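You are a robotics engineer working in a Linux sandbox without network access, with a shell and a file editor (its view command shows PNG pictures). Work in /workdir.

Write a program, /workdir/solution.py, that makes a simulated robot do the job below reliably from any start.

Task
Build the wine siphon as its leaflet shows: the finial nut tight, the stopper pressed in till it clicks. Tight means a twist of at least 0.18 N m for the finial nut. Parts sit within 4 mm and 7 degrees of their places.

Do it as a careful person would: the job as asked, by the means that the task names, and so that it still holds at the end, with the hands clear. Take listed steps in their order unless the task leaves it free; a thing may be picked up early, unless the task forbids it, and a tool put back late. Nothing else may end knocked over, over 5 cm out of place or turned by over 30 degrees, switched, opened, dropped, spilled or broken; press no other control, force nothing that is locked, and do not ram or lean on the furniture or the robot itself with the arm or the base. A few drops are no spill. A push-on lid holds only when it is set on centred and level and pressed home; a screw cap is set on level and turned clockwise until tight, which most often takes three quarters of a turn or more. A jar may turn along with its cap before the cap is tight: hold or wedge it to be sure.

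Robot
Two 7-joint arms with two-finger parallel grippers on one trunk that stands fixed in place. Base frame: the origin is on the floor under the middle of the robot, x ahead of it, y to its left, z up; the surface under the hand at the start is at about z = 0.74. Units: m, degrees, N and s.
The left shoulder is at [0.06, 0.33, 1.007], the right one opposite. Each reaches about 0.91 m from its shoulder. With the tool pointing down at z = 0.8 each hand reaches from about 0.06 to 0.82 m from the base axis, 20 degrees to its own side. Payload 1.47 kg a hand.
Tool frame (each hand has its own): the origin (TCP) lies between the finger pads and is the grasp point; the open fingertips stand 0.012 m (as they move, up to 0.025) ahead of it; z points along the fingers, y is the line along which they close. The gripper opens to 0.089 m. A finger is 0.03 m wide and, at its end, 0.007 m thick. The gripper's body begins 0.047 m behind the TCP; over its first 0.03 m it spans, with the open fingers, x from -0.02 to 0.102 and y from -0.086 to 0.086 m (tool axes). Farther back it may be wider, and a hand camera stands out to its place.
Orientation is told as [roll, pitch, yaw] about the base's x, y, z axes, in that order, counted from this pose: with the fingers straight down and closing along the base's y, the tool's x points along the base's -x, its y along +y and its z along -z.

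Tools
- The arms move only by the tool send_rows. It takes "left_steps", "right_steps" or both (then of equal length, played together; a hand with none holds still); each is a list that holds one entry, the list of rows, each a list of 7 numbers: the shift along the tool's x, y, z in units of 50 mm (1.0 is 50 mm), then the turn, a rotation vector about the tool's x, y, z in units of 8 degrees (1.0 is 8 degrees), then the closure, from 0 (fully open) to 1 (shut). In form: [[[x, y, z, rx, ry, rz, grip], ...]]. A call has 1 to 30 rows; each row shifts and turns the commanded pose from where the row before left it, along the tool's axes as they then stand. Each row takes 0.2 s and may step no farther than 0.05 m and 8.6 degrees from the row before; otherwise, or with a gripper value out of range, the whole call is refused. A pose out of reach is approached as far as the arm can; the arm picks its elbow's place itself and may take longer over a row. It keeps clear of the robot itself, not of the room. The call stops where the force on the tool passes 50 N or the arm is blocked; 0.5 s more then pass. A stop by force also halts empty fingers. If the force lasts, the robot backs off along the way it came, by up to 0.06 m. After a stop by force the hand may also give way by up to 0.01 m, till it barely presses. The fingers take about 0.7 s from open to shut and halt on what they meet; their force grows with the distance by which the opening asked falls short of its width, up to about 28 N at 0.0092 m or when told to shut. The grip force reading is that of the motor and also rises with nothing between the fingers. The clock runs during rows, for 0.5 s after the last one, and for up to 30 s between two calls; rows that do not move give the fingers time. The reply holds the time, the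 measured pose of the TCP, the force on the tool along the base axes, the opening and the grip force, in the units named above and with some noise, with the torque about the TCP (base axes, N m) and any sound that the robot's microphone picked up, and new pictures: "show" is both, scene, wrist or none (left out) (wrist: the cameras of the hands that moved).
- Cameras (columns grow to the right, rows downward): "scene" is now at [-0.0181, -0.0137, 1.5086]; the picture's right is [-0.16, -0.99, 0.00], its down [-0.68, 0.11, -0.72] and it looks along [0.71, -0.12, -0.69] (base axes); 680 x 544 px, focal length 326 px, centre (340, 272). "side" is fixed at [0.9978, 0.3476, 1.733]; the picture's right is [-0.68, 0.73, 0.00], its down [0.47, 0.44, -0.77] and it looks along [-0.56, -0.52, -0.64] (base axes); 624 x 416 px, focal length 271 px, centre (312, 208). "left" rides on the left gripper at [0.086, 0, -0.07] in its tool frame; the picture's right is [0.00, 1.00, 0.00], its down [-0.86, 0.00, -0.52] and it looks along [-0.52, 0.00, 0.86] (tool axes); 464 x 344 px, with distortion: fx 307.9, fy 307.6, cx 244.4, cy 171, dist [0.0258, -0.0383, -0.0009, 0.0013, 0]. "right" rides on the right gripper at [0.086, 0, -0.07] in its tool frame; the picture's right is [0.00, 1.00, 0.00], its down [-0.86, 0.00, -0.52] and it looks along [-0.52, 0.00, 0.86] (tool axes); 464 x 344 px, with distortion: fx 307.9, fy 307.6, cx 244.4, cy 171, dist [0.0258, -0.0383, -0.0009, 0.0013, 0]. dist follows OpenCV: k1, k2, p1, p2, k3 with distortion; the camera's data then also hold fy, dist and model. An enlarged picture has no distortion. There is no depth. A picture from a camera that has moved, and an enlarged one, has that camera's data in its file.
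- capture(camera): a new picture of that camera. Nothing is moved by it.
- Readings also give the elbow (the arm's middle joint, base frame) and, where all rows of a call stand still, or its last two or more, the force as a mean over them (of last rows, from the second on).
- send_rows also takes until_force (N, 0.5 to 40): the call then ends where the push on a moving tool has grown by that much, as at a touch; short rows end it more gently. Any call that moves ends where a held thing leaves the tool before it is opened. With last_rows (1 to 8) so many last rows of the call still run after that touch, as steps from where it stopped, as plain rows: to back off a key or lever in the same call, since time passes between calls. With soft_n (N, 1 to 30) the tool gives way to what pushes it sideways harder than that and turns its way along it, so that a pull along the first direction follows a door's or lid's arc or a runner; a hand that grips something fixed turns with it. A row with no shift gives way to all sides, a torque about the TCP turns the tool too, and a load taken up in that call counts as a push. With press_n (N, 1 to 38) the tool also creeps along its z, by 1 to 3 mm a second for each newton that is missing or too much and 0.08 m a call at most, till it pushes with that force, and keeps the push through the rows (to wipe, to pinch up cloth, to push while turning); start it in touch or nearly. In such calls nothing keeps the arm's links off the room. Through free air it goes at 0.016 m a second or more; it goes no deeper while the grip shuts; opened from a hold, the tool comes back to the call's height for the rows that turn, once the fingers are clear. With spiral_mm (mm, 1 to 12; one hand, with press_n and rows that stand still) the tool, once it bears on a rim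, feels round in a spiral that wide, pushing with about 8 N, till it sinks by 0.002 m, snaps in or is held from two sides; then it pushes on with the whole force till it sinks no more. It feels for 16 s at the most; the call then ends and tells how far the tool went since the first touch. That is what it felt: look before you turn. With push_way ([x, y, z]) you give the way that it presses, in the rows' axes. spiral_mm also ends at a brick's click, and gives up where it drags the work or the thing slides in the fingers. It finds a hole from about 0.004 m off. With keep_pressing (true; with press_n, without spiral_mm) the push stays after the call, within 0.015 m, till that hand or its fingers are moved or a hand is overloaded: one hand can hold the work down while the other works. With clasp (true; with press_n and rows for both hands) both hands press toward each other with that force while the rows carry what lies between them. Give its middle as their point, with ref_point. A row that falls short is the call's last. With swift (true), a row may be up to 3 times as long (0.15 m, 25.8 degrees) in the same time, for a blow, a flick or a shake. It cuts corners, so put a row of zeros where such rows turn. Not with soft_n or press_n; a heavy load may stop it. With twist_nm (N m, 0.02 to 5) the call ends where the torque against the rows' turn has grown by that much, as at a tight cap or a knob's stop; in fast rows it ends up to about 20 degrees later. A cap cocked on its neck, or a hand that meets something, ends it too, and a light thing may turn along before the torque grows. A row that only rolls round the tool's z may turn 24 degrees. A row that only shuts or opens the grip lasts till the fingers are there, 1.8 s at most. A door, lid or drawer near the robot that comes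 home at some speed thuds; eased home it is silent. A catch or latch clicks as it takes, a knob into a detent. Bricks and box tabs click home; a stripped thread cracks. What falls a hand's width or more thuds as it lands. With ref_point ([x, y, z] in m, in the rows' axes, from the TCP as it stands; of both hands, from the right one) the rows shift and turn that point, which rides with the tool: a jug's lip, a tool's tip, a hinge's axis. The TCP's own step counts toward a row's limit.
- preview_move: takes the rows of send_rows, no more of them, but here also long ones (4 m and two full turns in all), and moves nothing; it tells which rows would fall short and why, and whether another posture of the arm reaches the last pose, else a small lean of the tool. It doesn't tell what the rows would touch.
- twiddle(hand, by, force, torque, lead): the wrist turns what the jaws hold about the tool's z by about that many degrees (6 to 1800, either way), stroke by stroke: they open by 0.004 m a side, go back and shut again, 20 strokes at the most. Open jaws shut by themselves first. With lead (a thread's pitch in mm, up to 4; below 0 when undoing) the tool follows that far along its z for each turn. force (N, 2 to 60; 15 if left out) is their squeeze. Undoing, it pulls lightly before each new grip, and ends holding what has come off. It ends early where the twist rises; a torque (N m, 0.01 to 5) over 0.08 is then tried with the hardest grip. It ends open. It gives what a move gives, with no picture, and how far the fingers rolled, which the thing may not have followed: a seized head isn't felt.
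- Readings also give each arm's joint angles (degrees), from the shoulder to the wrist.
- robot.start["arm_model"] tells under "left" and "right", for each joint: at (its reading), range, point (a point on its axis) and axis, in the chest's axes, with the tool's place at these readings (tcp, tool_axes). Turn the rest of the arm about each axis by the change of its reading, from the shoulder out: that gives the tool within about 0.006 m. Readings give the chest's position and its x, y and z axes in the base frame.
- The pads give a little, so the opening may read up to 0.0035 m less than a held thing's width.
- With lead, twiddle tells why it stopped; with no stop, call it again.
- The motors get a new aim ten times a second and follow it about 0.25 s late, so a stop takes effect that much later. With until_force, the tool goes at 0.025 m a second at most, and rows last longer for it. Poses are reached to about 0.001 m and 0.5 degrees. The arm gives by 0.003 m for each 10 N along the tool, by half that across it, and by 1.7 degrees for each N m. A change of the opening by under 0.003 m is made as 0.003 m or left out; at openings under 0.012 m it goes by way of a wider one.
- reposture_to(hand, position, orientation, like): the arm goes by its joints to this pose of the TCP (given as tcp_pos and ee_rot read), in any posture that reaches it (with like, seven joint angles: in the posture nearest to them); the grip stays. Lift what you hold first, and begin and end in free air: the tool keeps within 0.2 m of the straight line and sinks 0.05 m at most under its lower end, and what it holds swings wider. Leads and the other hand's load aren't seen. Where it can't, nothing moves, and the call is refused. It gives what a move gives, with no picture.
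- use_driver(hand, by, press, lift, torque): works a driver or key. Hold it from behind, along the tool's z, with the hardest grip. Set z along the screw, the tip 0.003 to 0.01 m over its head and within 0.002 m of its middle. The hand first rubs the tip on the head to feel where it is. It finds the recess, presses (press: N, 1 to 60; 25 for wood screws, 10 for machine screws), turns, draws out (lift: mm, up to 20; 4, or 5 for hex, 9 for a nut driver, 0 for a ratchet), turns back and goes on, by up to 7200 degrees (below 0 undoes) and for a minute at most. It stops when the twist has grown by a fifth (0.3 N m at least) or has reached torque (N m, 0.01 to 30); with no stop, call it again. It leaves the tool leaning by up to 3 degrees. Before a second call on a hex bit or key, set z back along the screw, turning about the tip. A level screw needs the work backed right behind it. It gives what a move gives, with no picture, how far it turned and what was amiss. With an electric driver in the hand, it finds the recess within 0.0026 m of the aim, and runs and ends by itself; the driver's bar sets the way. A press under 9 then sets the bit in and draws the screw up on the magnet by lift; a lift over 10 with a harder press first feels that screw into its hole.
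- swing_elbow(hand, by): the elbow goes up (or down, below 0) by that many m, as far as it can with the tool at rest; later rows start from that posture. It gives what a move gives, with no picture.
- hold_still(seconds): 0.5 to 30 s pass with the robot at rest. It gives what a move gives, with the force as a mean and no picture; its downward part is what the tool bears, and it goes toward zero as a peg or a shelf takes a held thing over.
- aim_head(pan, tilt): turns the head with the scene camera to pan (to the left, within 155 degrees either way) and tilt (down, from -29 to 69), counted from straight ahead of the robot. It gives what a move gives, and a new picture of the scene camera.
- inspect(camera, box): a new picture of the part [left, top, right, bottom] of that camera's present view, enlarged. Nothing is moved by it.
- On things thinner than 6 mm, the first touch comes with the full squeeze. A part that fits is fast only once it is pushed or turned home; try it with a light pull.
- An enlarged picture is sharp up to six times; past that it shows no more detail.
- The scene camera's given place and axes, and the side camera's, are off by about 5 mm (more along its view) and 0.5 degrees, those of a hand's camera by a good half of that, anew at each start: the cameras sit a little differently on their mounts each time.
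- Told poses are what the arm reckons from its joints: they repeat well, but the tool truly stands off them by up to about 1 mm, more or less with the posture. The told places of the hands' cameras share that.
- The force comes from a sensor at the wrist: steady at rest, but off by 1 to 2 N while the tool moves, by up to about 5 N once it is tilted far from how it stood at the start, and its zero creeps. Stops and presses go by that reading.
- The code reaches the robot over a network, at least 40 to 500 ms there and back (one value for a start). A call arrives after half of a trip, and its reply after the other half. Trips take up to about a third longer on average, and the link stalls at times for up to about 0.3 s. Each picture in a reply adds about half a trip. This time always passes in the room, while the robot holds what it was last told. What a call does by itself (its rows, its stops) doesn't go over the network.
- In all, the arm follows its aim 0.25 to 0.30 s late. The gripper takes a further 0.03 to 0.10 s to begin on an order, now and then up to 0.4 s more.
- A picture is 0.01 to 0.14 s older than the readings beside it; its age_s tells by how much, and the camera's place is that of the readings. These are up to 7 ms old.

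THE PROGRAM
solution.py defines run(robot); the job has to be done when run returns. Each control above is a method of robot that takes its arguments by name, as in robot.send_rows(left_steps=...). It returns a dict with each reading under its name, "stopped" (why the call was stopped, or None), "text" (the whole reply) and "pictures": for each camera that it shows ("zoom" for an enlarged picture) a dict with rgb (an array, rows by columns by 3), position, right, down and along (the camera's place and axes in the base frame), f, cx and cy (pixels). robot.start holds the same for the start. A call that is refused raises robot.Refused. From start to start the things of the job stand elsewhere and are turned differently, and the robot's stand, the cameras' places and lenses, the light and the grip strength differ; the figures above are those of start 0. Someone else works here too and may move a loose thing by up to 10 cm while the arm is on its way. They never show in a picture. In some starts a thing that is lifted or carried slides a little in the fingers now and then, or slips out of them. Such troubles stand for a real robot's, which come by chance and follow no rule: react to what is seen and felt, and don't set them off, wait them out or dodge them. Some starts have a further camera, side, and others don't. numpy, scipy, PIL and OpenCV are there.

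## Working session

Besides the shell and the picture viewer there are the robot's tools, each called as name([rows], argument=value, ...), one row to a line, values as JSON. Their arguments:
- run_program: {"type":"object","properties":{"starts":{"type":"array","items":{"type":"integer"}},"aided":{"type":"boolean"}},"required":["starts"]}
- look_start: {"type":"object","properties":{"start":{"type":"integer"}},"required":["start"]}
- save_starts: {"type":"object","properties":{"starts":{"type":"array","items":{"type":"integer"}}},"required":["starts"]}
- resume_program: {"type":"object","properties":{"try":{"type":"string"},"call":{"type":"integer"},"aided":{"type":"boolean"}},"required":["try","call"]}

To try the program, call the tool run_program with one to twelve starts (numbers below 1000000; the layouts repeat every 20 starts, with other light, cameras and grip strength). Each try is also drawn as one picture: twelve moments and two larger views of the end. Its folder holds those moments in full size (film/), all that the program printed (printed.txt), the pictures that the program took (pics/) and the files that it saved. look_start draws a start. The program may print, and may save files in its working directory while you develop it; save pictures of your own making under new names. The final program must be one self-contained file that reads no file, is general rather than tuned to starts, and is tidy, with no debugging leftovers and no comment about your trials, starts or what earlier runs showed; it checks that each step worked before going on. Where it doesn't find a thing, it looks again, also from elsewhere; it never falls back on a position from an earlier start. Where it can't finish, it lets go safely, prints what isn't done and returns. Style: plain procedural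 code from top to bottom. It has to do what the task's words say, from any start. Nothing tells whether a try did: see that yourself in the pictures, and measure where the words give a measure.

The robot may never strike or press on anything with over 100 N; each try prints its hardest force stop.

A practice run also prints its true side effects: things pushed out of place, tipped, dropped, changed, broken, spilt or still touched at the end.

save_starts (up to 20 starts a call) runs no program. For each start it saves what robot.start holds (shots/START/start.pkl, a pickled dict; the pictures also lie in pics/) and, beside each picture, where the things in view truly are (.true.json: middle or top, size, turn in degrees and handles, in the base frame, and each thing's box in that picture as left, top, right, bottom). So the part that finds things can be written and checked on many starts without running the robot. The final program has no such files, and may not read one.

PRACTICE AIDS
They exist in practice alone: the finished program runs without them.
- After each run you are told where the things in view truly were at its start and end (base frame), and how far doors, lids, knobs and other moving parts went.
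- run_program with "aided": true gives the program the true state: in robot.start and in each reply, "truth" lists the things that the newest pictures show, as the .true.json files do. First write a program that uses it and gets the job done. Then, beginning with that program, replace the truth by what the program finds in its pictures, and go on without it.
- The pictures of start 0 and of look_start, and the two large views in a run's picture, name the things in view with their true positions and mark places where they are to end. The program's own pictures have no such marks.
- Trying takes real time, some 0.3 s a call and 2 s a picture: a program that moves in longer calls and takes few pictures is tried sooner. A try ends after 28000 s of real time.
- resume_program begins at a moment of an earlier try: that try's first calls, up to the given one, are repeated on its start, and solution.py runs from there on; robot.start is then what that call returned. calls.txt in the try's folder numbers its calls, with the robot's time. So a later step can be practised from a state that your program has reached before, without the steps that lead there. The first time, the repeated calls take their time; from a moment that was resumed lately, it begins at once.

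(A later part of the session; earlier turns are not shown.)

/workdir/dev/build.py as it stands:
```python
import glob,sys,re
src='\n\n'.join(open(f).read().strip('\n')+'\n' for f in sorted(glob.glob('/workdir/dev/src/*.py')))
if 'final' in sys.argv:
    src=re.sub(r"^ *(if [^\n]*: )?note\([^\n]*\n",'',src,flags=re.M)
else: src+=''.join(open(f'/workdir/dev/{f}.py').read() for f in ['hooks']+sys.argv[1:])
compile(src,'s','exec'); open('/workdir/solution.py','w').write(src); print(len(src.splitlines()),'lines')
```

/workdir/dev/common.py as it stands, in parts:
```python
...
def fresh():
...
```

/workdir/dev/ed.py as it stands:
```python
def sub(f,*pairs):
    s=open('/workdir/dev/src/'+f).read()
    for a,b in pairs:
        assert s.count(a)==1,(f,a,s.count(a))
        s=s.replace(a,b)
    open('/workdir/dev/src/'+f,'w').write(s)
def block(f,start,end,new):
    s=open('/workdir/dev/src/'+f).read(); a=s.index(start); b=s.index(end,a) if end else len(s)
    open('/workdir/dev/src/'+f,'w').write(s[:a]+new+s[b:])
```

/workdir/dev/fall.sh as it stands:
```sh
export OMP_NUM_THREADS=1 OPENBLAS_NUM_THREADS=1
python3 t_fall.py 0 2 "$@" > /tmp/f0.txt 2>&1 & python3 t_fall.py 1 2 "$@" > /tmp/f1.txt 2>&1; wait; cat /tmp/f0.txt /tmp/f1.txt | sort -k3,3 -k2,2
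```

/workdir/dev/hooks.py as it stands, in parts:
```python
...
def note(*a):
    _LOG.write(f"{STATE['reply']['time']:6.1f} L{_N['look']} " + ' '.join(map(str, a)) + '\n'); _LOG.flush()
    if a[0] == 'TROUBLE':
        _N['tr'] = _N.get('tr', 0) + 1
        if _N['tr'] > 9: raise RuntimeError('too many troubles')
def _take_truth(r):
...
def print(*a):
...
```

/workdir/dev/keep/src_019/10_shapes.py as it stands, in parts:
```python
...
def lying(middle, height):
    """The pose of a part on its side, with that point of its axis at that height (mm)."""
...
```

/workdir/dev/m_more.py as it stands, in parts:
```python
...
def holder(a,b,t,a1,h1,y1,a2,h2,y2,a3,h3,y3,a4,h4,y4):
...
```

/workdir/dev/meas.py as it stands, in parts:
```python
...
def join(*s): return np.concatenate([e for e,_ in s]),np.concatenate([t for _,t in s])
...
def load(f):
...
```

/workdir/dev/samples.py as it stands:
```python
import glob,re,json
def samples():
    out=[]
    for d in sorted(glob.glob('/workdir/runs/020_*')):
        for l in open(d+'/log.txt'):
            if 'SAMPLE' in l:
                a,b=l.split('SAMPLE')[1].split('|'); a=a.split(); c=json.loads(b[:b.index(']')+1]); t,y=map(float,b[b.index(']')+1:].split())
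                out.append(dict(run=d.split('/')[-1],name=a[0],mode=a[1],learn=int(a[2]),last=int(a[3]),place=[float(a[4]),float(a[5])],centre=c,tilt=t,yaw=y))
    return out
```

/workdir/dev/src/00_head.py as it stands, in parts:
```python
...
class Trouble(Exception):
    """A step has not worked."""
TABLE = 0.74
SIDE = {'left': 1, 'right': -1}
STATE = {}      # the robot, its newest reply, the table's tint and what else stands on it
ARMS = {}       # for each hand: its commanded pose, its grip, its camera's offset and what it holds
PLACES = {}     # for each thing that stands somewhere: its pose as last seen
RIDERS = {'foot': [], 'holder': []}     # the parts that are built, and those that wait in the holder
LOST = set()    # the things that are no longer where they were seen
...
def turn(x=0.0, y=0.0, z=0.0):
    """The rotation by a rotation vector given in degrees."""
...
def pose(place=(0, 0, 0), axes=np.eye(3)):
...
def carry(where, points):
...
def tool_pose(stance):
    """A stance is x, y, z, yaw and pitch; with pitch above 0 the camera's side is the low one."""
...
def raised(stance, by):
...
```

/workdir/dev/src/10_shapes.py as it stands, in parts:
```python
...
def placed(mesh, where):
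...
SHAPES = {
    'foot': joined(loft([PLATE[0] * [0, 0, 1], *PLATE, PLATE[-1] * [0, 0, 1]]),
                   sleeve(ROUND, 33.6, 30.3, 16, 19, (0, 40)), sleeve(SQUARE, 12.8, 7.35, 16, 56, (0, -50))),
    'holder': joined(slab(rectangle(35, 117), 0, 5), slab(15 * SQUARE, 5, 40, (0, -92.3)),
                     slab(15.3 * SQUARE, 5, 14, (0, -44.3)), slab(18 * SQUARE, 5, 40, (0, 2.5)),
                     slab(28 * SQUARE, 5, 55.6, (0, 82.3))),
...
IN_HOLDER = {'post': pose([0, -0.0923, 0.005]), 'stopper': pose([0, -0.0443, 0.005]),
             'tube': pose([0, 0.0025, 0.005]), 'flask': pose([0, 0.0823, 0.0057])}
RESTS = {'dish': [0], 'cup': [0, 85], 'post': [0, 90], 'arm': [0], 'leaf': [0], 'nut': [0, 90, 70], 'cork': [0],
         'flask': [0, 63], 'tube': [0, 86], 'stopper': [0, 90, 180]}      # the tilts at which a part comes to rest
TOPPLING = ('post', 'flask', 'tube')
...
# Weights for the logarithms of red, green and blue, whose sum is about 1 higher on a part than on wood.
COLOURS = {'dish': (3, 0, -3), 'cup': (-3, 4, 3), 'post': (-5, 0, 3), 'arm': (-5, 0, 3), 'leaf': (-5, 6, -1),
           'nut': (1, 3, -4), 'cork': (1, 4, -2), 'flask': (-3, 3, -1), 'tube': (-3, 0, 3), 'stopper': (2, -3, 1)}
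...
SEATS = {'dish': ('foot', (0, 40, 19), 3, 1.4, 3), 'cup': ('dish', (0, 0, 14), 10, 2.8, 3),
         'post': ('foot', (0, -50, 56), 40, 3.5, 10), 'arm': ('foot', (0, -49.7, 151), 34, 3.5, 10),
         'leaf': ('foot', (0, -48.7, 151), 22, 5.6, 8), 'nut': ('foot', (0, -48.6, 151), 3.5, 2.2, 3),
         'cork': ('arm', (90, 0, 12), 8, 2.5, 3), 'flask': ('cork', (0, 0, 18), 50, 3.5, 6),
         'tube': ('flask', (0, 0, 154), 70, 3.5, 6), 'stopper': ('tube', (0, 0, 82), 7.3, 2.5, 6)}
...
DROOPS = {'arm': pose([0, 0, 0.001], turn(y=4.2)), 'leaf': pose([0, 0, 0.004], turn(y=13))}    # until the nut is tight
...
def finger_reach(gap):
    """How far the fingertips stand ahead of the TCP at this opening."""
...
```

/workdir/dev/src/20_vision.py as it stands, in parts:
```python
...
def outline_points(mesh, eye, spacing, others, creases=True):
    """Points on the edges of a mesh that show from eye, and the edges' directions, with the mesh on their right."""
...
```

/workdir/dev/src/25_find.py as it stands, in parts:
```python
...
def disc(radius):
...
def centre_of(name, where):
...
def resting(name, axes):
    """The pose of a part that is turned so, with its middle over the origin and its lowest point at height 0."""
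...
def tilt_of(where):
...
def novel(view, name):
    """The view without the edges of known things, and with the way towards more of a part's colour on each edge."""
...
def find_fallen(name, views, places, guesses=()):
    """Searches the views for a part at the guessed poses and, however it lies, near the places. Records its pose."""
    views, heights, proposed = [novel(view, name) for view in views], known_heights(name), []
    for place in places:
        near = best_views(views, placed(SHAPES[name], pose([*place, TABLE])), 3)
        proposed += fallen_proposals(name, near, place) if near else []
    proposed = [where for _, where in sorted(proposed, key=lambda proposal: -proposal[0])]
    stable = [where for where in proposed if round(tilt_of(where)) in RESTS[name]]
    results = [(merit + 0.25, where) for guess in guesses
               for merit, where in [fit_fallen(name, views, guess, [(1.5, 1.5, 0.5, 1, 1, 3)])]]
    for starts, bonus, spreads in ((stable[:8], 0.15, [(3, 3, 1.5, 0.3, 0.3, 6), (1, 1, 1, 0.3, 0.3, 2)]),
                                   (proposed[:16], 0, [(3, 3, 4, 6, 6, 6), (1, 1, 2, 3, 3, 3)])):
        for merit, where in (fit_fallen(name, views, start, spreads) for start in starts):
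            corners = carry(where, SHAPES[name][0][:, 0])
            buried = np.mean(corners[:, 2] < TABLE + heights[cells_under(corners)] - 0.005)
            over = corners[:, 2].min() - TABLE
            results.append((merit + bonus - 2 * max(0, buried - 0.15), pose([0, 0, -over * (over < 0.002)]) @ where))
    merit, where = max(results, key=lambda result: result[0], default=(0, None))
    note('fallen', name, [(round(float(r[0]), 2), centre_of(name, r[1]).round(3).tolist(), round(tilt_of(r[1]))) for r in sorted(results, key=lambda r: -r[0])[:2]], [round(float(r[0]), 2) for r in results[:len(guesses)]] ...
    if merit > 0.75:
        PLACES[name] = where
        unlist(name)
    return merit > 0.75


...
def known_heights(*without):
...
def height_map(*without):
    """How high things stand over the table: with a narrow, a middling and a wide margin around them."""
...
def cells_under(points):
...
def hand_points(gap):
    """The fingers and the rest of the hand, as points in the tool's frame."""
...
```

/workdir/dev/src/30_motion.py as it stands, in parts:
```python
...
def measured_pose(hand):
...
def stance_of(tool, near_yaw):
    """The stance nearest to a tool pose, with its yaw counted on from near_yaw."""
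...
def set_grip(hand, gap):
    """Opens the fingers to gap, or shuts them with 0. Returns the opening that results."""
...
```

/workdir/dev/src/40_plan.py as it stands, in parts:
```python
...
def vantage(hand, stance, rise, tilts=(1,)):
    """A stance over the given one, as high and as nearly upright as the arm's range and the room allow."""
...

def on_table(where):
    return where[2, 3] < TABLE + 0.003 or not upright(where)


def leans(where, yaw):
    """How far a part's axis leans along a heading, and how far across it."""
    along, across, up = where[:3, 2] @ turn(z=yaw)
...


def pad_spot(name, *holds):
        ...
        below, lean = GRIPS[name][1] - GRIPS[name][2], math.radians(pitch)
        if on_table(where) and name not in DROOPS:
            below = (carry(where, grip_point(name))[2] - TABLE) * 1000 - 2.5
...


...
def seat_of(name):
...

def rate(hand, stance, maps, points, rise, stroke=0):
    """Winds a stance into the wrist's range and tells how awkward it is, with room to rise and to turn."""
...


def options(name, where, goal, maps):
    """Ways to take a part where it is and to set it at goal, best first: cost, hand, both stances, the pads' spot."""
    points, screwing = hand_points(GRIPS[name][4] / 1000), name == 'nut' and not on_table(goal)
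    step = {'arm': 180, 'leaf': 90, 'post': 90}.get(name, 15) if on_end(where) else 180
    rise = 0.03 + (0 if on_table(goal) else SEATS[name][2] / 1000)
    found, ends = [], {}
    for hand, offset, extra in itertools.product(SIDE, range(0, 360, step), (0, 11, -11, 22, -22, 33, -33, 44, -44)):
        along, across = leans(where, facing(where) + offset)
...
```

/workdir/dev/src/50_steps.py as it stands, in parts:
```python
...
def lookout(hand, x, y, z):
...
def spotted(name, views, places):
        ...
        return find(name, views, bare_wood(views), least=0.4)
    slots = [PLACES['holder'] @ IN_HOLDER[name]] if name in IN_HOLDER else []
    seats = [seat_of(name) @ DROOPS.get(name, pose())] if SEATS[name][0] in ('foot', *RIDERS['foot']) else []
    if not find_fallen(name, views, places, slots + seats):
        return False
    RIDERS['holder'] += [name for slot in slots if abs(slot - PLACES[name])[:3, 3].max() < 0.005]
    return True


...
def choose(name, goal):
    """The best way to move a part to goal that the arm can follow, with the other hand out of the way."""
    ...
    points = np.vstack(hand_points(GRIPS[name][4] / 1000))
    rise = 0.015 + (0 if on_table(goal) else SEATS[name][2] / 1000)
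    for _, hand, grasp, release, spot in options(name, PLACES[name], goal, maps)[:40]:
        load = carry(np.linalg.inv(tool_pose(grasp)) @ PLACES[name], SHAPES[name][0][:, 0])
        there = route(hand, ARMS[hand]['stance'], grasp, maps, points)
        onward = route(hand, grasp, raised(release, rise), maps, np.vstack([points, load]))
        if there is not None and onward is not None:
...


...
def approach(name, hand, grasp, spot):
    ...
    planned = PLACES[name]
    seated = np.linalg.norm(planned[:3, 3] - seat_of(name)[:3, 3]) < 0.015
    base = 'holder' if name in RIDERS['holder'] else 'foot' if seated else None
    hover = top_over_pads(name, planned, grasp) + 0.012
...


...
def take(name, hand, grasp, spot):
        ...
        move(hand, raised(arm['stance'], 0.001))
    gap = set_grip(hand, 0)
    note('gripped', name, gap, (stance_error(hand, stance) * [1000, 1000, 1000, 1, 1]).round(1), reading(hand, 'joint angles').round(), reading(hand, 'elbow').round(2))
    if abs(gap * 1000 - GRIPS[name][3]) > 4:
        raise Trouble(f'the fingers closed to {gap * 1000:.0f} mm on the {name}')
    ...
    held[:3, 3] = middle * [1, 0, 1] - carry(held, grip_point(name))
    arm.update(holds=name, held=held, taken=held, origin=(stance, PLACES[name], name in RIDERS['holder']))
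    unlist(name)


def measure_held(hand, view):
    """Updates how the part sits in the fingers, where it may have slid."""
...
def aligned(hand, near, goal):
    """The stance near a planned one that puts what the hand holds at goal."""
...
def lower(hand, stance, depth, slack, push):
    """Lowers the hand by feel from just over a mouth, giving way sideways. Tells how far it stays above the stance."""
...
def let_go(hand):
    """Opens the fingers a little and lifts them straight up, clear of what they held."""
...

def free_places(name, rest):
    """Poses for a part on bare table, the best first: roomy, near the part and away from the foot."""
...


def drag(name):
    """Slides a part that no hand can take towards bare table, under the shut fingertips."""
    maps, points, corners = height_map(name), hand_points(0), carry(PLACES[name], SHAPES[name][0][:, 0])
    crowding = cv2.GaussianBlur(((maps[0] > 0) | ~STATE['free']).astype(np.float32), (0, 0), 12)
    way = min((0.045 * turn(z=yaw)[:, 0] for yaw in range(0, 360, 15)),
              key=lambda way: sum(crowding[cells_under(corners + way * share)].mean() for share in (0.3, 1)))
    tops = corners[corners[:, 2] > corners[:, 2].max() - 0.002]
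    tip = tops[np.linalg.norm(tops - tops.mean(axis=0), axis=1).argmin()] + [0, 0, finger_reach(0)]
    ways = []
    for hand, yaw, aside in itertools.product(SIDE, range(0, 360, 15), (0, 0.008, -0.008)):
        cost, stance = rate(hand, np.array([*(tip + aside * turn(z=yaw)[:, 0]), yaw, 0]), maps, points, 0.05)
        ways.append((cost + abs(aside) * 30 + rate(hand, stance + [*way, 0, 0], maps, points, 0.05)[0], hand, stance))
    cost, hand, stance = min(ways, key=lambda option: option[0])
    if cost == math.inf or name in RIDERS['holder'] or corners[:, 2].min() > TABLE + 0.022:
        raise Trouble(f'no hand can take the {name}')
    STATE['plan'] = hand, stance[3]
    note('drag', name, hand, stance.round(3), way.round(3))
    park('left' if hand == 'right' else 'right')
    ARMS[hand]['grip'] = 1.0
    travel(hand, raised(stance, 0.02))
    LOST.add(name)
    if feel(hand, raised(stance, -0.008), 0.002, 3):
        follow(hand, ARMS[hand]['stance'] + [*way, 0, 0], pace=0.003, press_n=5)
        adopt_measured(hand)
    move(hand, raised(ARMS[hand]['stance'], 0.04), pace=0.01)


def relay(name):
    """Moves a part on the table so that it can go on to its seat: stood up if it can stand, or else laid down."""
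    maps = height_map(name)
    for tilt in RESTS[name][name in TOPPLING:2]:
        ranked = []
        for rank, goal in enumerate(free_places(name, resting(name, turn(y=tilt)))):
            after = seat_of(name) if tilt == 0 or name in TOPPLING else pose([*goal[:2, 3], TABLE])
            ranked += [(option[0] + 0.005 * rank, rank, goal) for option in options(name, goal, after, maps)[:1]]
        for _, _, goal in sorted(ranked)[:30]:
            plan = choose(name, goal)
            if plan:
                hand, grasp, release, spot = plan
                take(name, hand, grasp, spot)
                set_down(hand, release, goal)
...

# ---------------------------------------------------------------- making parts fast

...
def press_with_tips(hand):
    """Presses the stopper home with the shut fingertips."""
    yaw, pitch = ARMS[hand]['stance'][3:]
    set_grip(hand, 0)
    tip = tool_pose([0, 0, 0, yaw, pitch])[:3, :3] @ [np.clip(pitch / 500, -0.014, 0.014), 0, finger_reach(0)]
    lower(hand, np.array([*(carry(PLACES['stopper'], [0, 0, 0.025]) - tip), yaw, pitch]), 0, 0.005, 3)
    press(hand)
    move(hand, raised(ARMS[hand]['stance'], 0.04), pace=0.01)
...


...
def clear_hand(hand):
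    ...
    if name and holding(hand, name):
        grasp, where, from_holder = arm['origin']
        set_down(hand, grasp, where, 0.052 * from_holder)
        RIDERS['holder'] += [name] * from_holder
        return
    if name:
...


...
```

View /tmp/a.png

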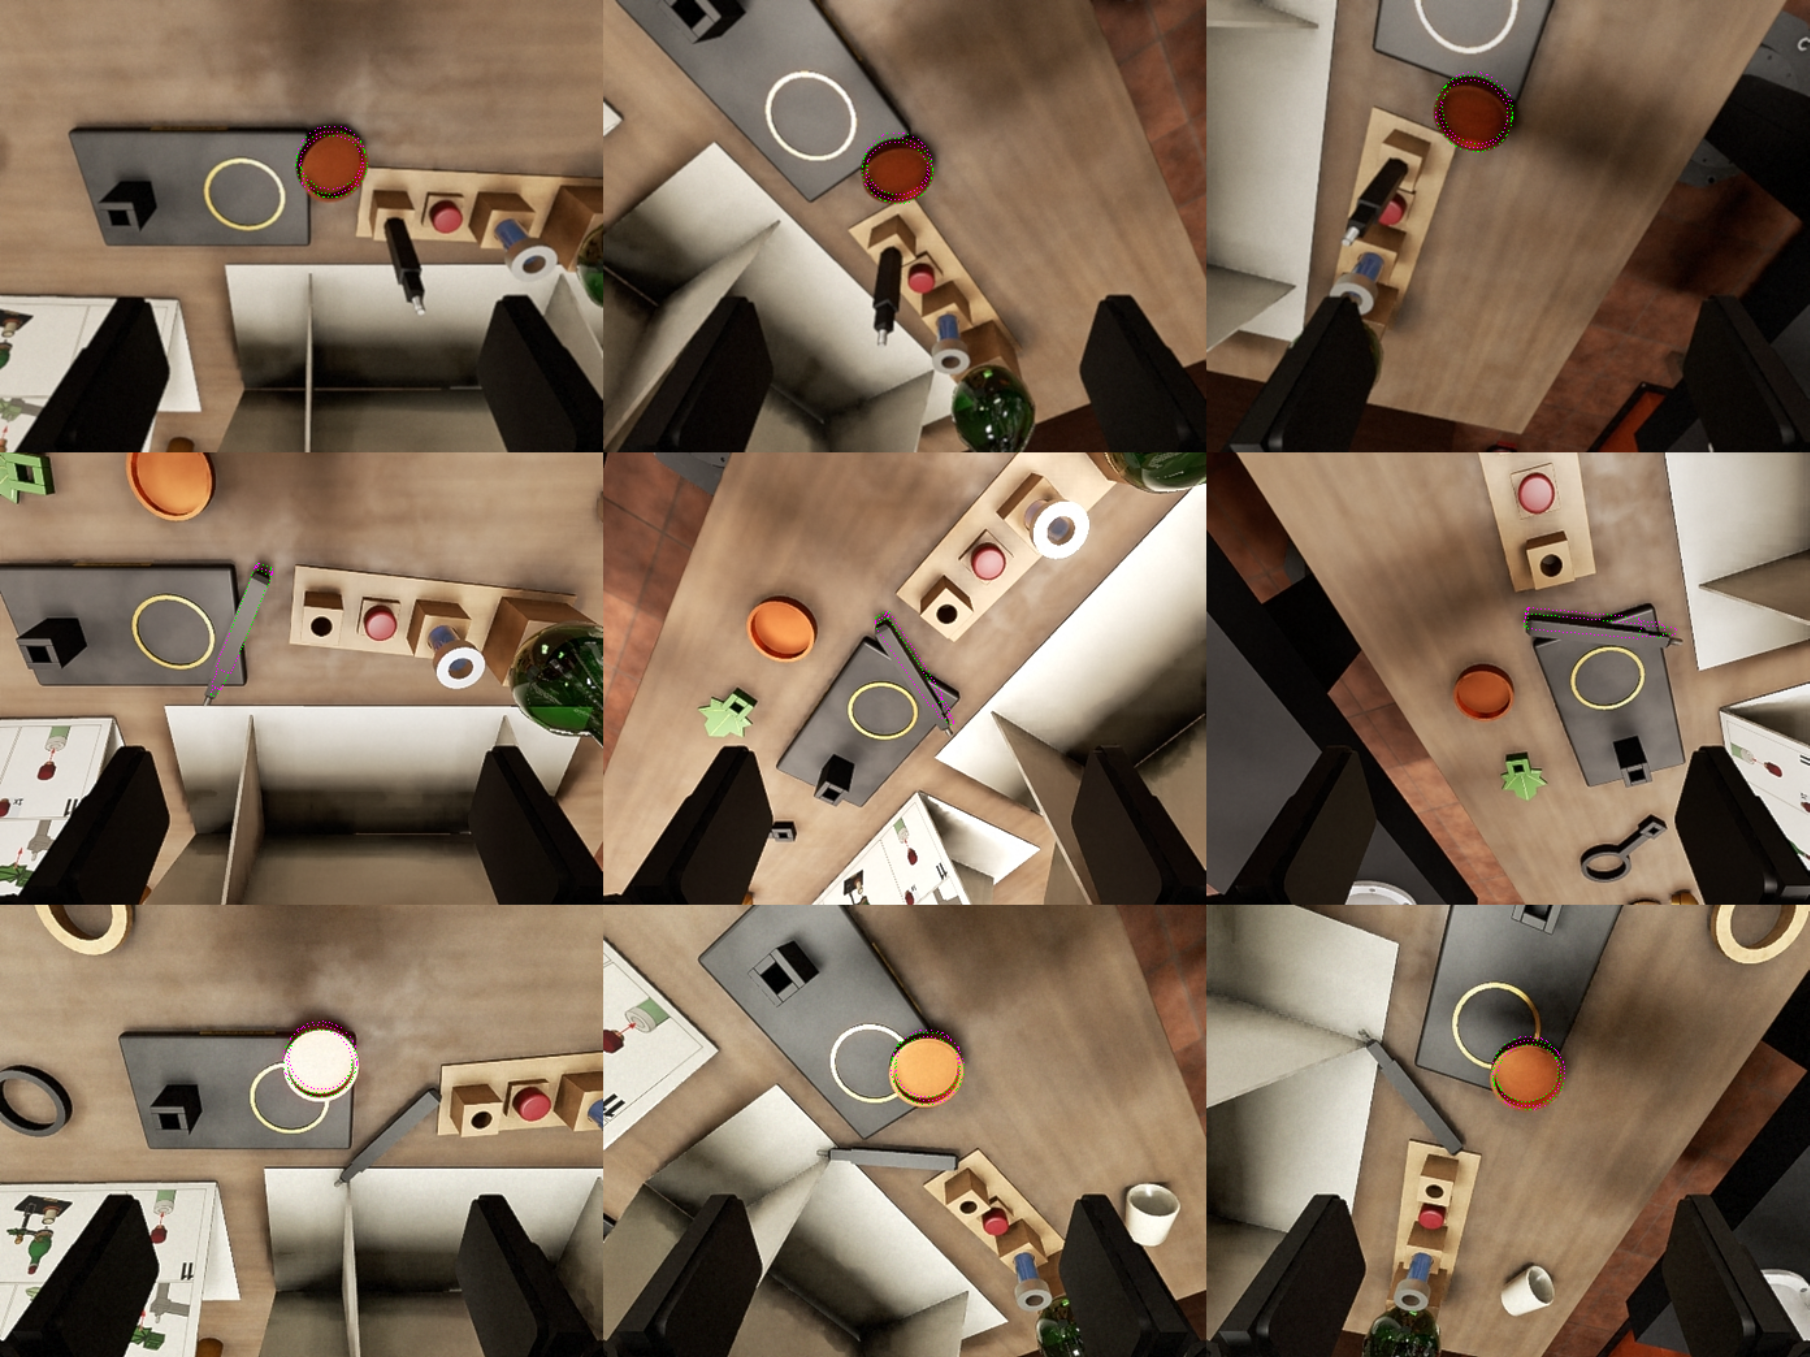

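```bash
cd /workdir/dev; python3 - <<'E'
from ed import *
sub('25_find.py',("""            corners = carry(where, SHAPES[name][0][:, 0])
            buried = np.mean(corners[:, 2] < TABLE + heights[cells_under(corners)] - 0.005)
            over = corners[:, 2].min() - TABLE
            results.append((merit + bonus - 2 * max(0, buried - 0.15), pose([0, 0, -over * (over < 0.002)]) @ where))
""","""            under, _ = outline_points(placed(SHAPES[name], where), where[:3, 3] - [0.001, 0.002, 5], 0.002, [])
            buried = np.clip(TABLE + heights[cells_under(under)] - under[:, 2] - 0.002, 0, 0.008).mean()
            over = carry(where, SHAPES[name][1])[..., 2].min() - TABLE
            results.append((merit + bonus - 300 * buried, pose([0, 0, -over * (over < 0.002)]) @ where))
"""),("[novel(view, name) for view in views], known_heights(name), []","[novel(view, name) for view in views], cv2.erode(known_heights(name), disc(1)), []"))
sub('10_shapes.py',("COLOURS = {'dish': (3, 0, -3)","COLOURS = {'dish': (4, 0, -2)"))
E
cat > t_plan2.py <<'E'
exec(open('/workdir/dev/common.py').read())
def note(*a): pass
def park(h): ARMS[h]['stance']=lookout(h,0.33,0.42*SIDE[h],TABLE+0.32)
def in_reach(h,s): return True
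def reading(h,n): return np.zeros(7)
out=[]
def take(name,hand,g,spot): out.append(f'[{hand[0]}{g[4]:.0f}:{g[3]:.0f}')
def set_down(hand,r,goal): PLACES[cur]=goal; out.append(f'>{r[3]:.0f},{r[4]:.0f}@{goal[0,3]:.2f},{goal[1,3]:.2f} t{tilt_of(goal):.0f}]')
def travel(*a): pass
def look(h): pass
def confirm(*a): pass
def feel(*a): return True
def move(*a,**k): pass
def adopt_measured(h): pass
def follow(hand,way,**k): w=way-ARMS[hand]['stance']; PLACES[cur]=pose(w[:3])@PLACES[cur]; out.append(f'[drag {hand[0]} {w[:2].round(3)}]')
files=[f for f in sorted(glob.glob('/tmp/fall/*.pkl'),key=lambda f:f[14:]) if not sys.argv[3:] or any(a in f for a in sys.argv[3:])]
for f in files[int(sys.argv[1])::int(sys.argv[2])]:
    run,cur=os.path.basename(f)[:-4].split('_'); where=pickle.load(open(f,'rb'))
    if tilt_of(where)<10 and where[2,3]<TABLE+0.007 and cur not in ('leaf','arm'): continue
    fresh(); P,STATE['foreign'],STATE['free'],STATE['wood']=pickle.load(open(f'/workdir/runs/020_start{run}/world2.pkl','rb')); PLACES.update(P); STATE['failed']=[]
    for h in SIDE: ARMS[h].update(holds=None,grip=0); park(h)
    for n in SEATS:
        if n==cur: break
        PLACES[n]=seat_of(n); RIDERS['foot'].append(n)
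    PLACES[cur]=where; out.clear(); t=time.time()
    try:
        for _ in range(4):
            plan=choose(cur,seat_of(cur))
            if plan: break
            relay(cur)
        hand,g,r,spot=plan; out.append(f'{hand[0]}{g[4]:.0f}>{r[4]:.0f} spot {(spot*1000).round(1)}')
    except (Trouble,TypeError) as e: out.append('FAIL '+str(e))
    print(cur,run,round(tilt_of(where)),centre_of(cur,where).round(2),' '.join(out),round(time.time()-t),flush=True)
E
export MALLOC_MMAP_THRESHOLD_=1000000000 MALLOC_TRIM_THRESHOLD_=1000000000 OMP_NUM_THREADS=1; bash fall.sh 107dish 108dish 106dish 101dish 110post 101tube 112tube 102post; python3 t_plan2.py 0 2 > /tmp/p0.txt 2>&1 & python3 t_plan2.py 1 2 > /tmp/p1.txt 2>&1; wait; sort /tmp/p0.txt /tmp/p1.txt
```

```text
ok  101 dish true tilt 0 0 off [-9.  4.] err [-1.3  0.4  0.1] 5 s True 1.11 []
ok  106 dish true tilt 5 1 off [-3.  3.] err [ 1.7 -0.1 -1.1] 5 s True 1.11 []
ok  107 dish true tilt 4 1 off [-3.  4.] err [-0.4 -0.2 -1.5] 5 s True 1.0 []
ok  108 dish true tilt 20 20 off [3. 8.] err [ 1.4  0.9 -0.6] 6 s True 0.96 []
ok  102 post true tilt 90 90 off [ 2. 50.] err [ 0.4 -1.   0.1] 15 s True 1.23 [0.39]
BAD 110 post true tilt 90 0 off [ 24. -73.] err [-24.5  72.8 127.1] 19 s False 0.45 [0.37]
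ok  101 tube true tilt 32 32 off [0. 9.] err [-0.9  0.3  0.4] 12 s True 0.92 [0.47]
ok  112 tube true tilt 69 68 off [ 1. 27.] err [-0.4  0.2 -0.2] 10 s True 1.26 [0.51]
arm 105 0 [ 0.62 -0.25  0.75] r0>0 spot [-1.   0.  20.4] 0
cork 109 1 [ 0.61 -0.04  0.77] FAIL no hand can take the cork 10
cup 100 0 [ 0.59 -0.01  0.78] r0>0 spot [ 0.   0.  10.1] 1
cup 102 85 [0.41 0.18 0.76] [l31:112 >90,-53@0.39,0.14 t0] l0>0 spot [ 0.   0.  10.1] 6
cup 104 85 [0.5  0.04 0.76] [drag r [-0.04  0.02]] [r11:-19 >-150,11@0.42,0.13 t85] l31>-53 spot [-2.   0.  18.6] 26
cup 105 85 [0.55 0.31 0.76] l-31>53 spot [ 2.   0.  18.6] 0
cup 106 85 [0.54 0.15 0.76] l-31>53 spot [ 2.   0.  18.6] 0
cup 107 85 [0.35 0.39 0.76] l31>-53 spot [-2.   0.  18.6] 0
cup 109 85 [0.54 0.02 0.76] [drag l [-0.04  0.01]] l-31>53 spot [ 2.   0.  18.6] 16
cup 110 85 [0.38 0.36 0.76] [l0:93 >240,0@0.40,0.39 t85] l31>-53 spot [-2.   0.  18.6] 10
dish 106 1 [ 0.66 -0.05  0.77] r11>11 spot [ 7.5  0.  18.7] 1
dish 107 1 [0.45 0.13 0.76] r0>0 spot [-2.5  0.  17.2] 1
dish 108 20 [0.56 0.02 0.76] r-12>-32 spot [-10.5   0.   19.7] 0
flask 104 63 [0.48 0.19 0.78] l10>-54 spot [-4.   0.  20.6] 0
flask 110 63 [0.51 0.1  0.78] [drag l [ 0.01 -0.04]] r10>-54 spot [-4.   0.  20.6] 12
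flask 112 63 [0.5  0.15 0.78] r10>-54 spot [-4.   0.  20.6] 0
leaf 102 0 [ 0.48 -0.13  0.76] FAIL no hand can take the leaf 12
leaf 112 0 [ 0.53 -0.13  0.75] r0>0 spot [-4.   0.  21.5] 0
nut 100 90 [ 0.5  -0.19  0.75] [r33:-90 >-75,-55@0.50,-0.23 t0] r0>0 spot [ 0.   0.  11.7] 1
nut 101 70 [ 0.64 -0.35  0.75] [r-32:-178 >-120,-12@0.40,-0.37 t90] [r33:-120 >-75,-55@0.40,-0.25 t0] r0>0 spot [ 0.   0.  11.7] 7
nut 102 70 [ 0.47 -0.35  0.75] [r1:-164 >-60,21@0.41,-0.31 t90] [r33:-60 >-60,-55@0.40,-0.25 t0] r0>0 spot [ 0.   0.  11.7] 7
post 101 102 [0.56 0.09 0.78] [drag l [ 0.04 -0.01]] FAIL no hand can take the post 8
post 102 90 [0.52 0.06 0.75] [r0:-38 >-150,0@0.45,0.16 t90] l33>-55 spot [10.5  0.  23.5] 1
post 104 0 [ 0.53 -0.04  0.82] r0>0 spot [ 0.   0.  11.7] 0
post 109 0 [0.62 0.   0.82] r0>0 spot [ 0.   0.  11.7] 0
tube 100 86 [0.56 0.02 0.75] [drag l [-0.03  0.03]] [drag l [-0.02  0.04]] [drag l [ 0.01 -0.04]] [drag l [-0.01  0.04]] FAIL cannot unpack non-iterable NoneType object 3
tube 101 32 [0.55 0.26 0.82] l-5>27 spot [ 8.5  0.  22.5] 0
tube 104 29 [0.54 0.23 0.81] l-3>25 spot [ 8.   0.  22.5] 0
tube 107 73 [0.47 0.19 0.76] FAIL no hand can take the tube 1
tube 112 68 [0.6 0.3 0.8] l-12>56 spot [10.5  0.  22.8] 0
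```

```bash
cd /workdir/dev; python3 - <<'E'
from ed import *
block('40_plan.py','def on_table(','def leans(','')
sub('40_plan.py',("""        if on_table(where) and name not in DROOPS:""","""        if name not in DROOPS and not near_seat(name, where):"""),
("""def rate(hand""",'''def near_seat(name, where):
    return np.linalg.norm(where[:3, 3] - seat_of(name)[:3, 3]) < 0.015


def slots_of(name):
    return [PLACES['holder'] @ IN_HOLDER[name]] if name in IN_HOLDER else []


def in_slot(name, where):
    return any(abs(slot - where)[:3, 3].max() < 0.005 and tilt_of(where) < 10 for slot in slots_of(name))


def depth_at(name, goal):
    """How deep a part goes in on its way to goal."""
    return SEATS[name][2] / 1000 if near_seat(name, goal) else 0.052 * in_slot(name, goal)


def tip_stance(point, yaw, pitch):
    """The stance that sets the lowest part of the shut fingertips on a point."""
    tip = tool_pose([0, 0, 0, yaw, pitch])[:3, :3] @ [np.clip(pitch / 500, -0.014, 0.014), 0, finger_reach(0)]
    return np.array([*(point - tip), yaw, pitch])


def rate(hand'''),
("name == 'nut' and not on_table(goal)","name == 'nut' and near_seat(name, goal)"),
("""    rise = 0.03 + (0 if on_table(goal) else SEATS[name][2] / 1000)
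    found, ends = [], {}
""","""    rise, found, ends = depth_at(name, goal) + 0.03, [], {}
"""))
sub('50_steps.py',("""    rise = 0.015 + (0 if on_table(goal) else SEATS[name][2] / 1000)
""",""),("raised(release, rise), maps","raised(release, depth_at(name, goal) + 0.015), maps"),
("""    slots = [PLACES['holder'] @ IN_HOLDER[name]] if name in IN_HOLDER else []
""",""),("places, slots + seats)","places, slots_of(name) + seats)"),
("[name for slot in slots if abs(slot - PLACES[name])[:3, 3].max() < 0.005]","[name] * in_slot(name, PLACES[name])"),
("""    seated = np.linalg.norm(planned[:3, 3] - seat_of(name)[:3, 3]) < 0.015
    base = 'holder' if name in RIDERS['holder'] else 'foot' if seated else None""","""    base = 'holder' if name in RIDERS['holder'] else 'foot' if near_seat(name, planned) else None"""),
("origin=(stance, PLACES[name], name in RIDERS['holder'])","origin=(stance, PLACES[name])"),
("""        grasp, where, from_holder = arm['origin']
        set_down(hand, grasp, where, 0.052 * from_holder)
        RIDERS['holder'] += [name] * from_holder
""","""        set_down(hand, *arm['origin'])
"""),
("""    yaw, pitch = ARMS[hand]['stance'][3:]
    set_grip(hand, 0)
    tip = tool_pose([0, 0, 0, yaw, pitch])[:3, :3] @ [np.clip(pitch / 500, -0.014, 0.014), 0, finger_reach(0)]
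    lower(hand, np.array([*(carry(PLACES['stopper'], [0, 0, 0.025]) - tip), yaw, pitch]), 0, 0.005, 3)
""","""    set_grip(hand, 0)
    lower(hand, tip_stance(carry(PLACES['stopper'], [0, 0, 0.025]), *ARMS[hand]['stance'][3:]), 0, 0.005, 3)
"""))
block('50_steps.py','def set_down(','def free_places','''def set_down(hand, release, goal):
    """Sets what the hand holds on the table or into the holder."""
    name = ARMS[hand]['holds']
    travel(hand, raised(aligned(hand, release, goal), depth_at(name, goal) + 0.025))
    measure_held(hand, look(hand))
    lower(hand, aligned(hand, release, goal), depth_at(name, goal), 0.005, 5)
    let_go(hand)
    PLACES[name] = goal
    RIDERS['holder'] += [name] * in_slot(name, goal)


''')
block('50_steps.py','def drag(','# ---------------------------------------------------------------- making parts fast','''def drag(name):
    """Slides a part that no hand can take towards bare table, under the shut fingertips."""
    maps, points, corners = height_map(name), hand_points(0), carry(PLACES[name], SHAPES[name][0][:, 0])
    crowding = cv2.GaussianBlur(np.clip(maps[0] + 0.03 * ~STATE['free'], 0, 0.06), (0, 0), 12)
    crowding += 0.1 * (maps[0] > corners[:, 2].min() - TABLE + 0.005)
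    way = min((0.045 * turn(z=yaw)[:, 0] for yaw in range(0, 360, 15)),
              key=lambda way: sum(crowding[cells_under(corners + way * share)].mean() for share in (0.2, 0.5, 1)))
    tops, found = np.unique(corners[corners[:, 2] > corners[:, 2].max() - 0.003].round(3), axis=0), []
    for hand, top, yaw, pitch in itertools.product(SIDE, tops[::len(tops) // 8 + 1], range(0, 360, 20), (0, 40, -40)):
        cost, stance = rate(hand, tip_stance(top, yaw, pitch), maps, points, 0.05)
        if cost < math.inf:
            cost += abs(pitch) / 30 + 10 * np.linalg.norm(top - centre_of(name, PLACES[name]) - 0.3 * way)
            found.append((cost + rate(hand, stance + [*way, 0, 0], maps, points, 0.05)[0], hand, stance))
    cost, hand, stance = min(found, key=lambda option: option[0], default=(math.inf, None, None))
    if cost == math.inf or name in RIDERS['holder'] or corners[:, 2].min() > TABLE + 0.022:
        raise Trouble(f'no hand can take the {name}')
    STATE['plan'] = hand, stance[3]
    note('drag', name, hand, stance.round(3), way.round(3))
    park('left' if hand == 'right' else 'right')
    ARMS[hand]['grip'] = 1.0
    travel(hand, raised(stance, 0.02))
    LOST.add(name)
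    if feel(hand, raised(stance, -0.008), 0.0015, 3):
        start = raised(stance_of(measured_pose(hand), stance[3]), -0.0012)
        feel(hand, [start, start + [*way, 0, 0]], 0.003, 12)
    move(hand, raised(ARMS[hand]['stance'], 0.03), pace=0.01)


def stopovers(name):
    """Poses from which a part can go on to its seat, the best first: standing, or else lying."""
    maps = height_map(name)
    yield from slots_of(name) * (name in TOPPLING and name not in RIDERS['holder'])
    for tilt in RESTS[name][name in TOPPLING:2]:
        ranked = []
        for rank, goal in enumerate(free_places(name, resting(name, turn(y=tilt)))):
            after = seat_of(name) if tilt == 0 else slots_of(name)[0] if name in TOPPLING else pose([*goal[:2, 3], TABLE])
            ranked += [(option[0] + 0.005 * rank, rank, goal) for option in options(name, goal, after, maps)[:1]]
        yield from (goal for _, _, goal in sorted(ranked)[:30])


def relay(name):
    """Moves a part that cannot go straight to its seat."""
    for goal in stopovers(name):
        plan = choose(name, goal)
        if plan:
            hand, grasp, release, spot = plan
            take(name, hand, grasp, spot)
            set_down(hand, release, goal)
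            travel(hand, vantage(hand, ARMS[hand]['stance'], 0.02, (0, 0.5, 1)))
            confirm('holder' if name in RIDERS['holder'] else name, [look(hand)])
            return
    drag(name)


''')
s=open('t_plan2.py').read()
s=s.replace("def feel(*a): return True","def feel(hand,way,*a):\n    if len(way)==2: w=way[1]-way[0]; PLACES[cur]=pose(w[:3])@PLACES[cur]; out.append(f'[drag {hand[0]} {way[0][4]:.0f} {w[:2].round(3)}]')\n    return True\ndef travel(h,s): ARMS[h]['at']=s\ndef measured_pose(h): return tool_pose(ARMS[h]['at'])").replace("def travel(*a): pass\n","")
s=s.replace("PLACES[cur]=goal;","PLACES[cur]=goal; RIDERS['holder']+=[cur]*in_slot(cur,goal);")
open('t_plan2.py','w').write(s)
E
python3 - <<'E'
exec(open('/workdir/dev/common.py').read())
from samples import samples
for s in samples():
    if s['name']=='stopper' and s['centre'][2]>0.7 and s['tilt']!=119:
        ax=turn(z=s['yaw'])@turn(y=90 if s['tilt']<100 else 180); pickle.dump(pose([*s['centre'][:2],TABLE])@resting('stopper',ax),open(f"/tmp/fall/{s['run'][-3:]}_stopper.pkl",'wb'))
for r,c,y in (('107',(0.524,0.318),100),('101',(0.50,0.20),30)): pickle.dump(pose([*c,TABLE])@resting('stopper',turn(z=y)@turn(y=90)),open(f"/tmp/fall/{r}_stopper.pkl",'wb'))
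E
export MALLOC_MMAP_THRESHOLD_=1000000000 MALLOC_TRIM_THRESHOLD_=1000000000 OMP_NUM_THREADS=1; python3 t_plan2.py 0 2 cork leaf post tube flask stopper 104_cup > /tmp/p0.txt 2>&1 & python3 t_plan2.py 1 2 cork leaf post tube flask stopper 104_cup > /tmp/p1.txt 2>&1; wait; sort /tmp/p0.txt /tmp/p1.txt
```

```text
cork 109 1 [ 0.61 -0.04  0.77] [drag l 40 [-0.04 -0.01]] r33>33 spot [11.   0.  19.7] 10
cup 104 85 [0.5  0.04 0.76] [drag l 0 [-0.03  0.03]] [r11:-19 >-150,11@0.42,0.13 t85] l31>-53 spot [-2.   0.  18.6] 24
flask 104 63 [0.48 0.19 0.78] l10>-54 spot [-4.   0.  20.6] 0
flask 110 63 [0.51 0.1  0.78] [drag l 0 [-0.04  0.  ]] [drag l 0 [-0.01 -0.04]] r10>-54 spot [-4.   0.  20.6] 23
flask 112 63 [0.5  0.15 0.78] r10>-54 spot [-4.   0.  20.6] 0
leaf 102 0 [ 0.48 -0.13  0.76] [drag l 40 [-0.04  0.  ]] r-33>-33 spot [-11.    0.   23.7] 14
leaf 112 0 [ 0.53 -0.13  0.75] r0>0 spot [-4.   0.  21.5] 0
post 101 102 [0.56 0.09 0.78] [drag l 0 [ 0.02 -0.04]] [r-50:-88 >-120,-38@0.44,0.27 t90] l33>-55 spot [10.5  0.  23.5] 8
post 102 90 [0.52 0.06 0.75] [r0:-38 >-30,0@0.34,0.10 t90] r-33>55 spot [-10.5   0.   23.5] 2
post 104 0 [ 0.53 -0.04  0.82] r0>0 spot [ 0.   0.  11.7] 0
post 109 0 [0.62 0.   0.82] r0>0 spot [ 0.   0.  11.7] 0
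stopper 101 90 [0.5  0.2  0.75] [l-22:210 >60,-22@0.41,0.23 t90] [l33:60 >75,-55@0.40,0.23 t0] l0>0 spot [ 0.  0. 19.] 25
stopper 102 180 [0.59 0.19 0.75] [drag l 0 [-0.03 -0.03]] [drag l 0 [ 0.01 -0.04]] [drag l 0 [-0.01 -0.04]] [drag l 0 [-0.04 -0.02]] FAIL cannot unpack non-iterable NoneType object 75
stopper 104 90 [0.35 0.29 0.75] [l-55:127 >90,33@0.40,0.10 t0] r0>0 spot [ 0.  0. 19.] 7
stopper 107 90 [0.52 0.32 0.75] [drag l 0 [ 0.   -0.04]] [drag l 0 [0.   0.04]] [drag l 0 [ 0.   -0.04]] [drag l 0 [0.   0.04]] FAIL cannot unpack non-iterable NoneType object 65
stopper 109 180 [0.47 0.17 0.75] [drag l 0 [ 0.04 -0.01]] [drag l 0 [-0.01 -0.04]] [drag l 0 [0.   0.04]] [drag l 0 [ 0.01 -0.04]] FAIL cannot unpack non-iterable NoneType object 69
tube 100 86 [0.56 0.02 0.75] [l-33:174 >54,55@0.64,0.20 t0] l33>33 spot [ 9.   0.  22.8] 1
tube 101 32 [0.55 0.26 0.82] l-5>27 spot [ 8.5  0.  22.5] 0
tube 104 29 [0.54 0.23 0.81] l-3>25 spot [ 8.   0.  22.5] 0
tube 107 73 [0.47 0.19 0.76] FAIL no hand can take the tube 8
tube 112 68 [0.6 0.3 0.8] l-12>56 spot [10.5  0.  22.8] 0
```

```bash
cd /workdir/dev; cat > sched.py <<'E'
_POOL = [('cup', 'lift'), ('post', 'lift'), ('nut', 'lift'), ('leaf', 'carry'), ('cork', 'carry'), ('dish', 'carry'), ('arm', 'carry'), ('flask', 'lift'), ('tube', 'lift'), ('stopper', 'lift'), ('flask', 'carry'), ('post', 'carry')]
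_w = np.array([3, 3, 2, 2, 1.5, 1, 1, 1.5, 3, 4, 1, 0.5])
for _k in _rng.choice(len(_POOL), 4, replace=False, p=_w / _w.sum()): _DROP[_POOL[_k][0]] = [_POOL[_k][1]]
E
sed -i "s/_N\['tr'\] > 9/_N['tr'] > 16/; s/> 2200/> 2800/" hooks.py
export OMP_NUM_THREADS=1; python3 t_plan.py 019_start6 > /tmp/p0.txt 2>&1 & python3 t_plan.py 019_start7 019_start8 > /tmp/p1.txt 2>&1; wait; cat /tmp/p0.txt /tmp/p1.txt; python3 build.py inject sched; python3 - <<'E'
import ast,builtins
src=open('/workdir/solution.py').read(); t=ast.parse(src)
defined=set(dir(builtins))
for n in ast.walk(t):
    if isinstance(n,(ast.FunctionDef,ast.ClassDef)): defined.add(n.name)
    elif isinstance(n,ast.Name) and isinstance(n.ctx,ast.Store): defined.add(n.id)
    elif isinstance(n,ast.arg): defined.add(n.arg)
    elif isinstance(n,ast.alias): defined.add((n.asname or n.name).split('.')[0])
    elif isinstance(n,ast.ExceptHandler) and n.name: defined.add(n.name)
print({n.id for n in ast.walk(t) if isinstance(n,ast.Name)}-defined)
E
```

```text
t61 [nut r-33:-187 >-120,-33@0.40,-0.37] [nut r33:-120 >-90,-55@0.41,-0.31] dish l0 cup l0 post l0 arm r0 leaf l0 nut r0 cork r0 flask l0 tube l0 stopper l-11 15
t62 [nut r33:-90 >-150,-55@0.47,-0.38] dish l0 cup l0 post r0 arm r0 leaf r0 nut r0 cork r0 flask l0 tube l11 stopper l0 10
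t63 [nut r0:-107 >-60,0@0.41,-0.36] [nut r33:-60 >-60,-55@0.40,-0.30] dish l0 cup r0 post r0 arm r0 leaf r0 nut r0 cork r0 flask l11 tube r0 stopper r0 23
t64 [nut r-55:-261 >-255,33@0.39,-0.28] dish l0 cup l0 post r0 arm r0 leaf r0 nut r0 cork r0 flask l0 tube l11 stopper l0 10
t67 [nut r-55:-118 >-45,33@0.35,-0.19] dish l0 cup l-22 post l0 arm r0 leaf r0 nut r0 cork r0 flask l0 tube l0 stopper l11 10
t68 [nut r33:-79 >-75,-55@0.44,-0.25] dish l0 cup r0 post r-11 arm r0 leaf r0 nut r0 cork r0 flask l11 tube l22 stopper l-11 9
t71 [nut r-55:-113 >-30,33@0.39,-0.15] dish r0 cup l0 post r0 arm r0 leaf l-11 nut r0 cork r0 flask l0 tube l11 stopper l0 7
t73 [nut r-11:-175 >-60,-11@0.47,-0.28] [nut r33:-60 >-30,-55@0.46,-0.27] dish l0 cup l0 post l-22 arm r0 leaf r0 nut r0 cork r0 flask l22 tube l22 stopper l-22 15
t74 [nut r33:-45 >-120,-55@0.44,-0.32] dish l0 cup l0 post l0 arm r0 leaf l0 nut r0 cork r-11 flask l0 tube l0 stopper l-11 9
t78 [nut l-55:84 >-15,33@0.53,-0.18] dish l0 cup l11 post l22 arm r-22 leaf r11 nut r0 cork r-22 flask l-22 tube l33 stopper l-22 11
t79 [nut r-33:-200 >-90,-33@0.38,-0.38] [nut r33:-90 >-75,-55@0.36,-0.25] dish r0 cup l0 post l0 arm r0 leaf r0 nut r0 cork r0 flask l0 tube l0 stopper l0 22
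t89 [nut r33:-15 >-45,-55@0.50,-0.24] dish l0 cup r0 post l22 arm r0 leaf r0 nut r0 cork r0 flask l22 tube l22 stopper l-22 9
1778 lines
set()
```

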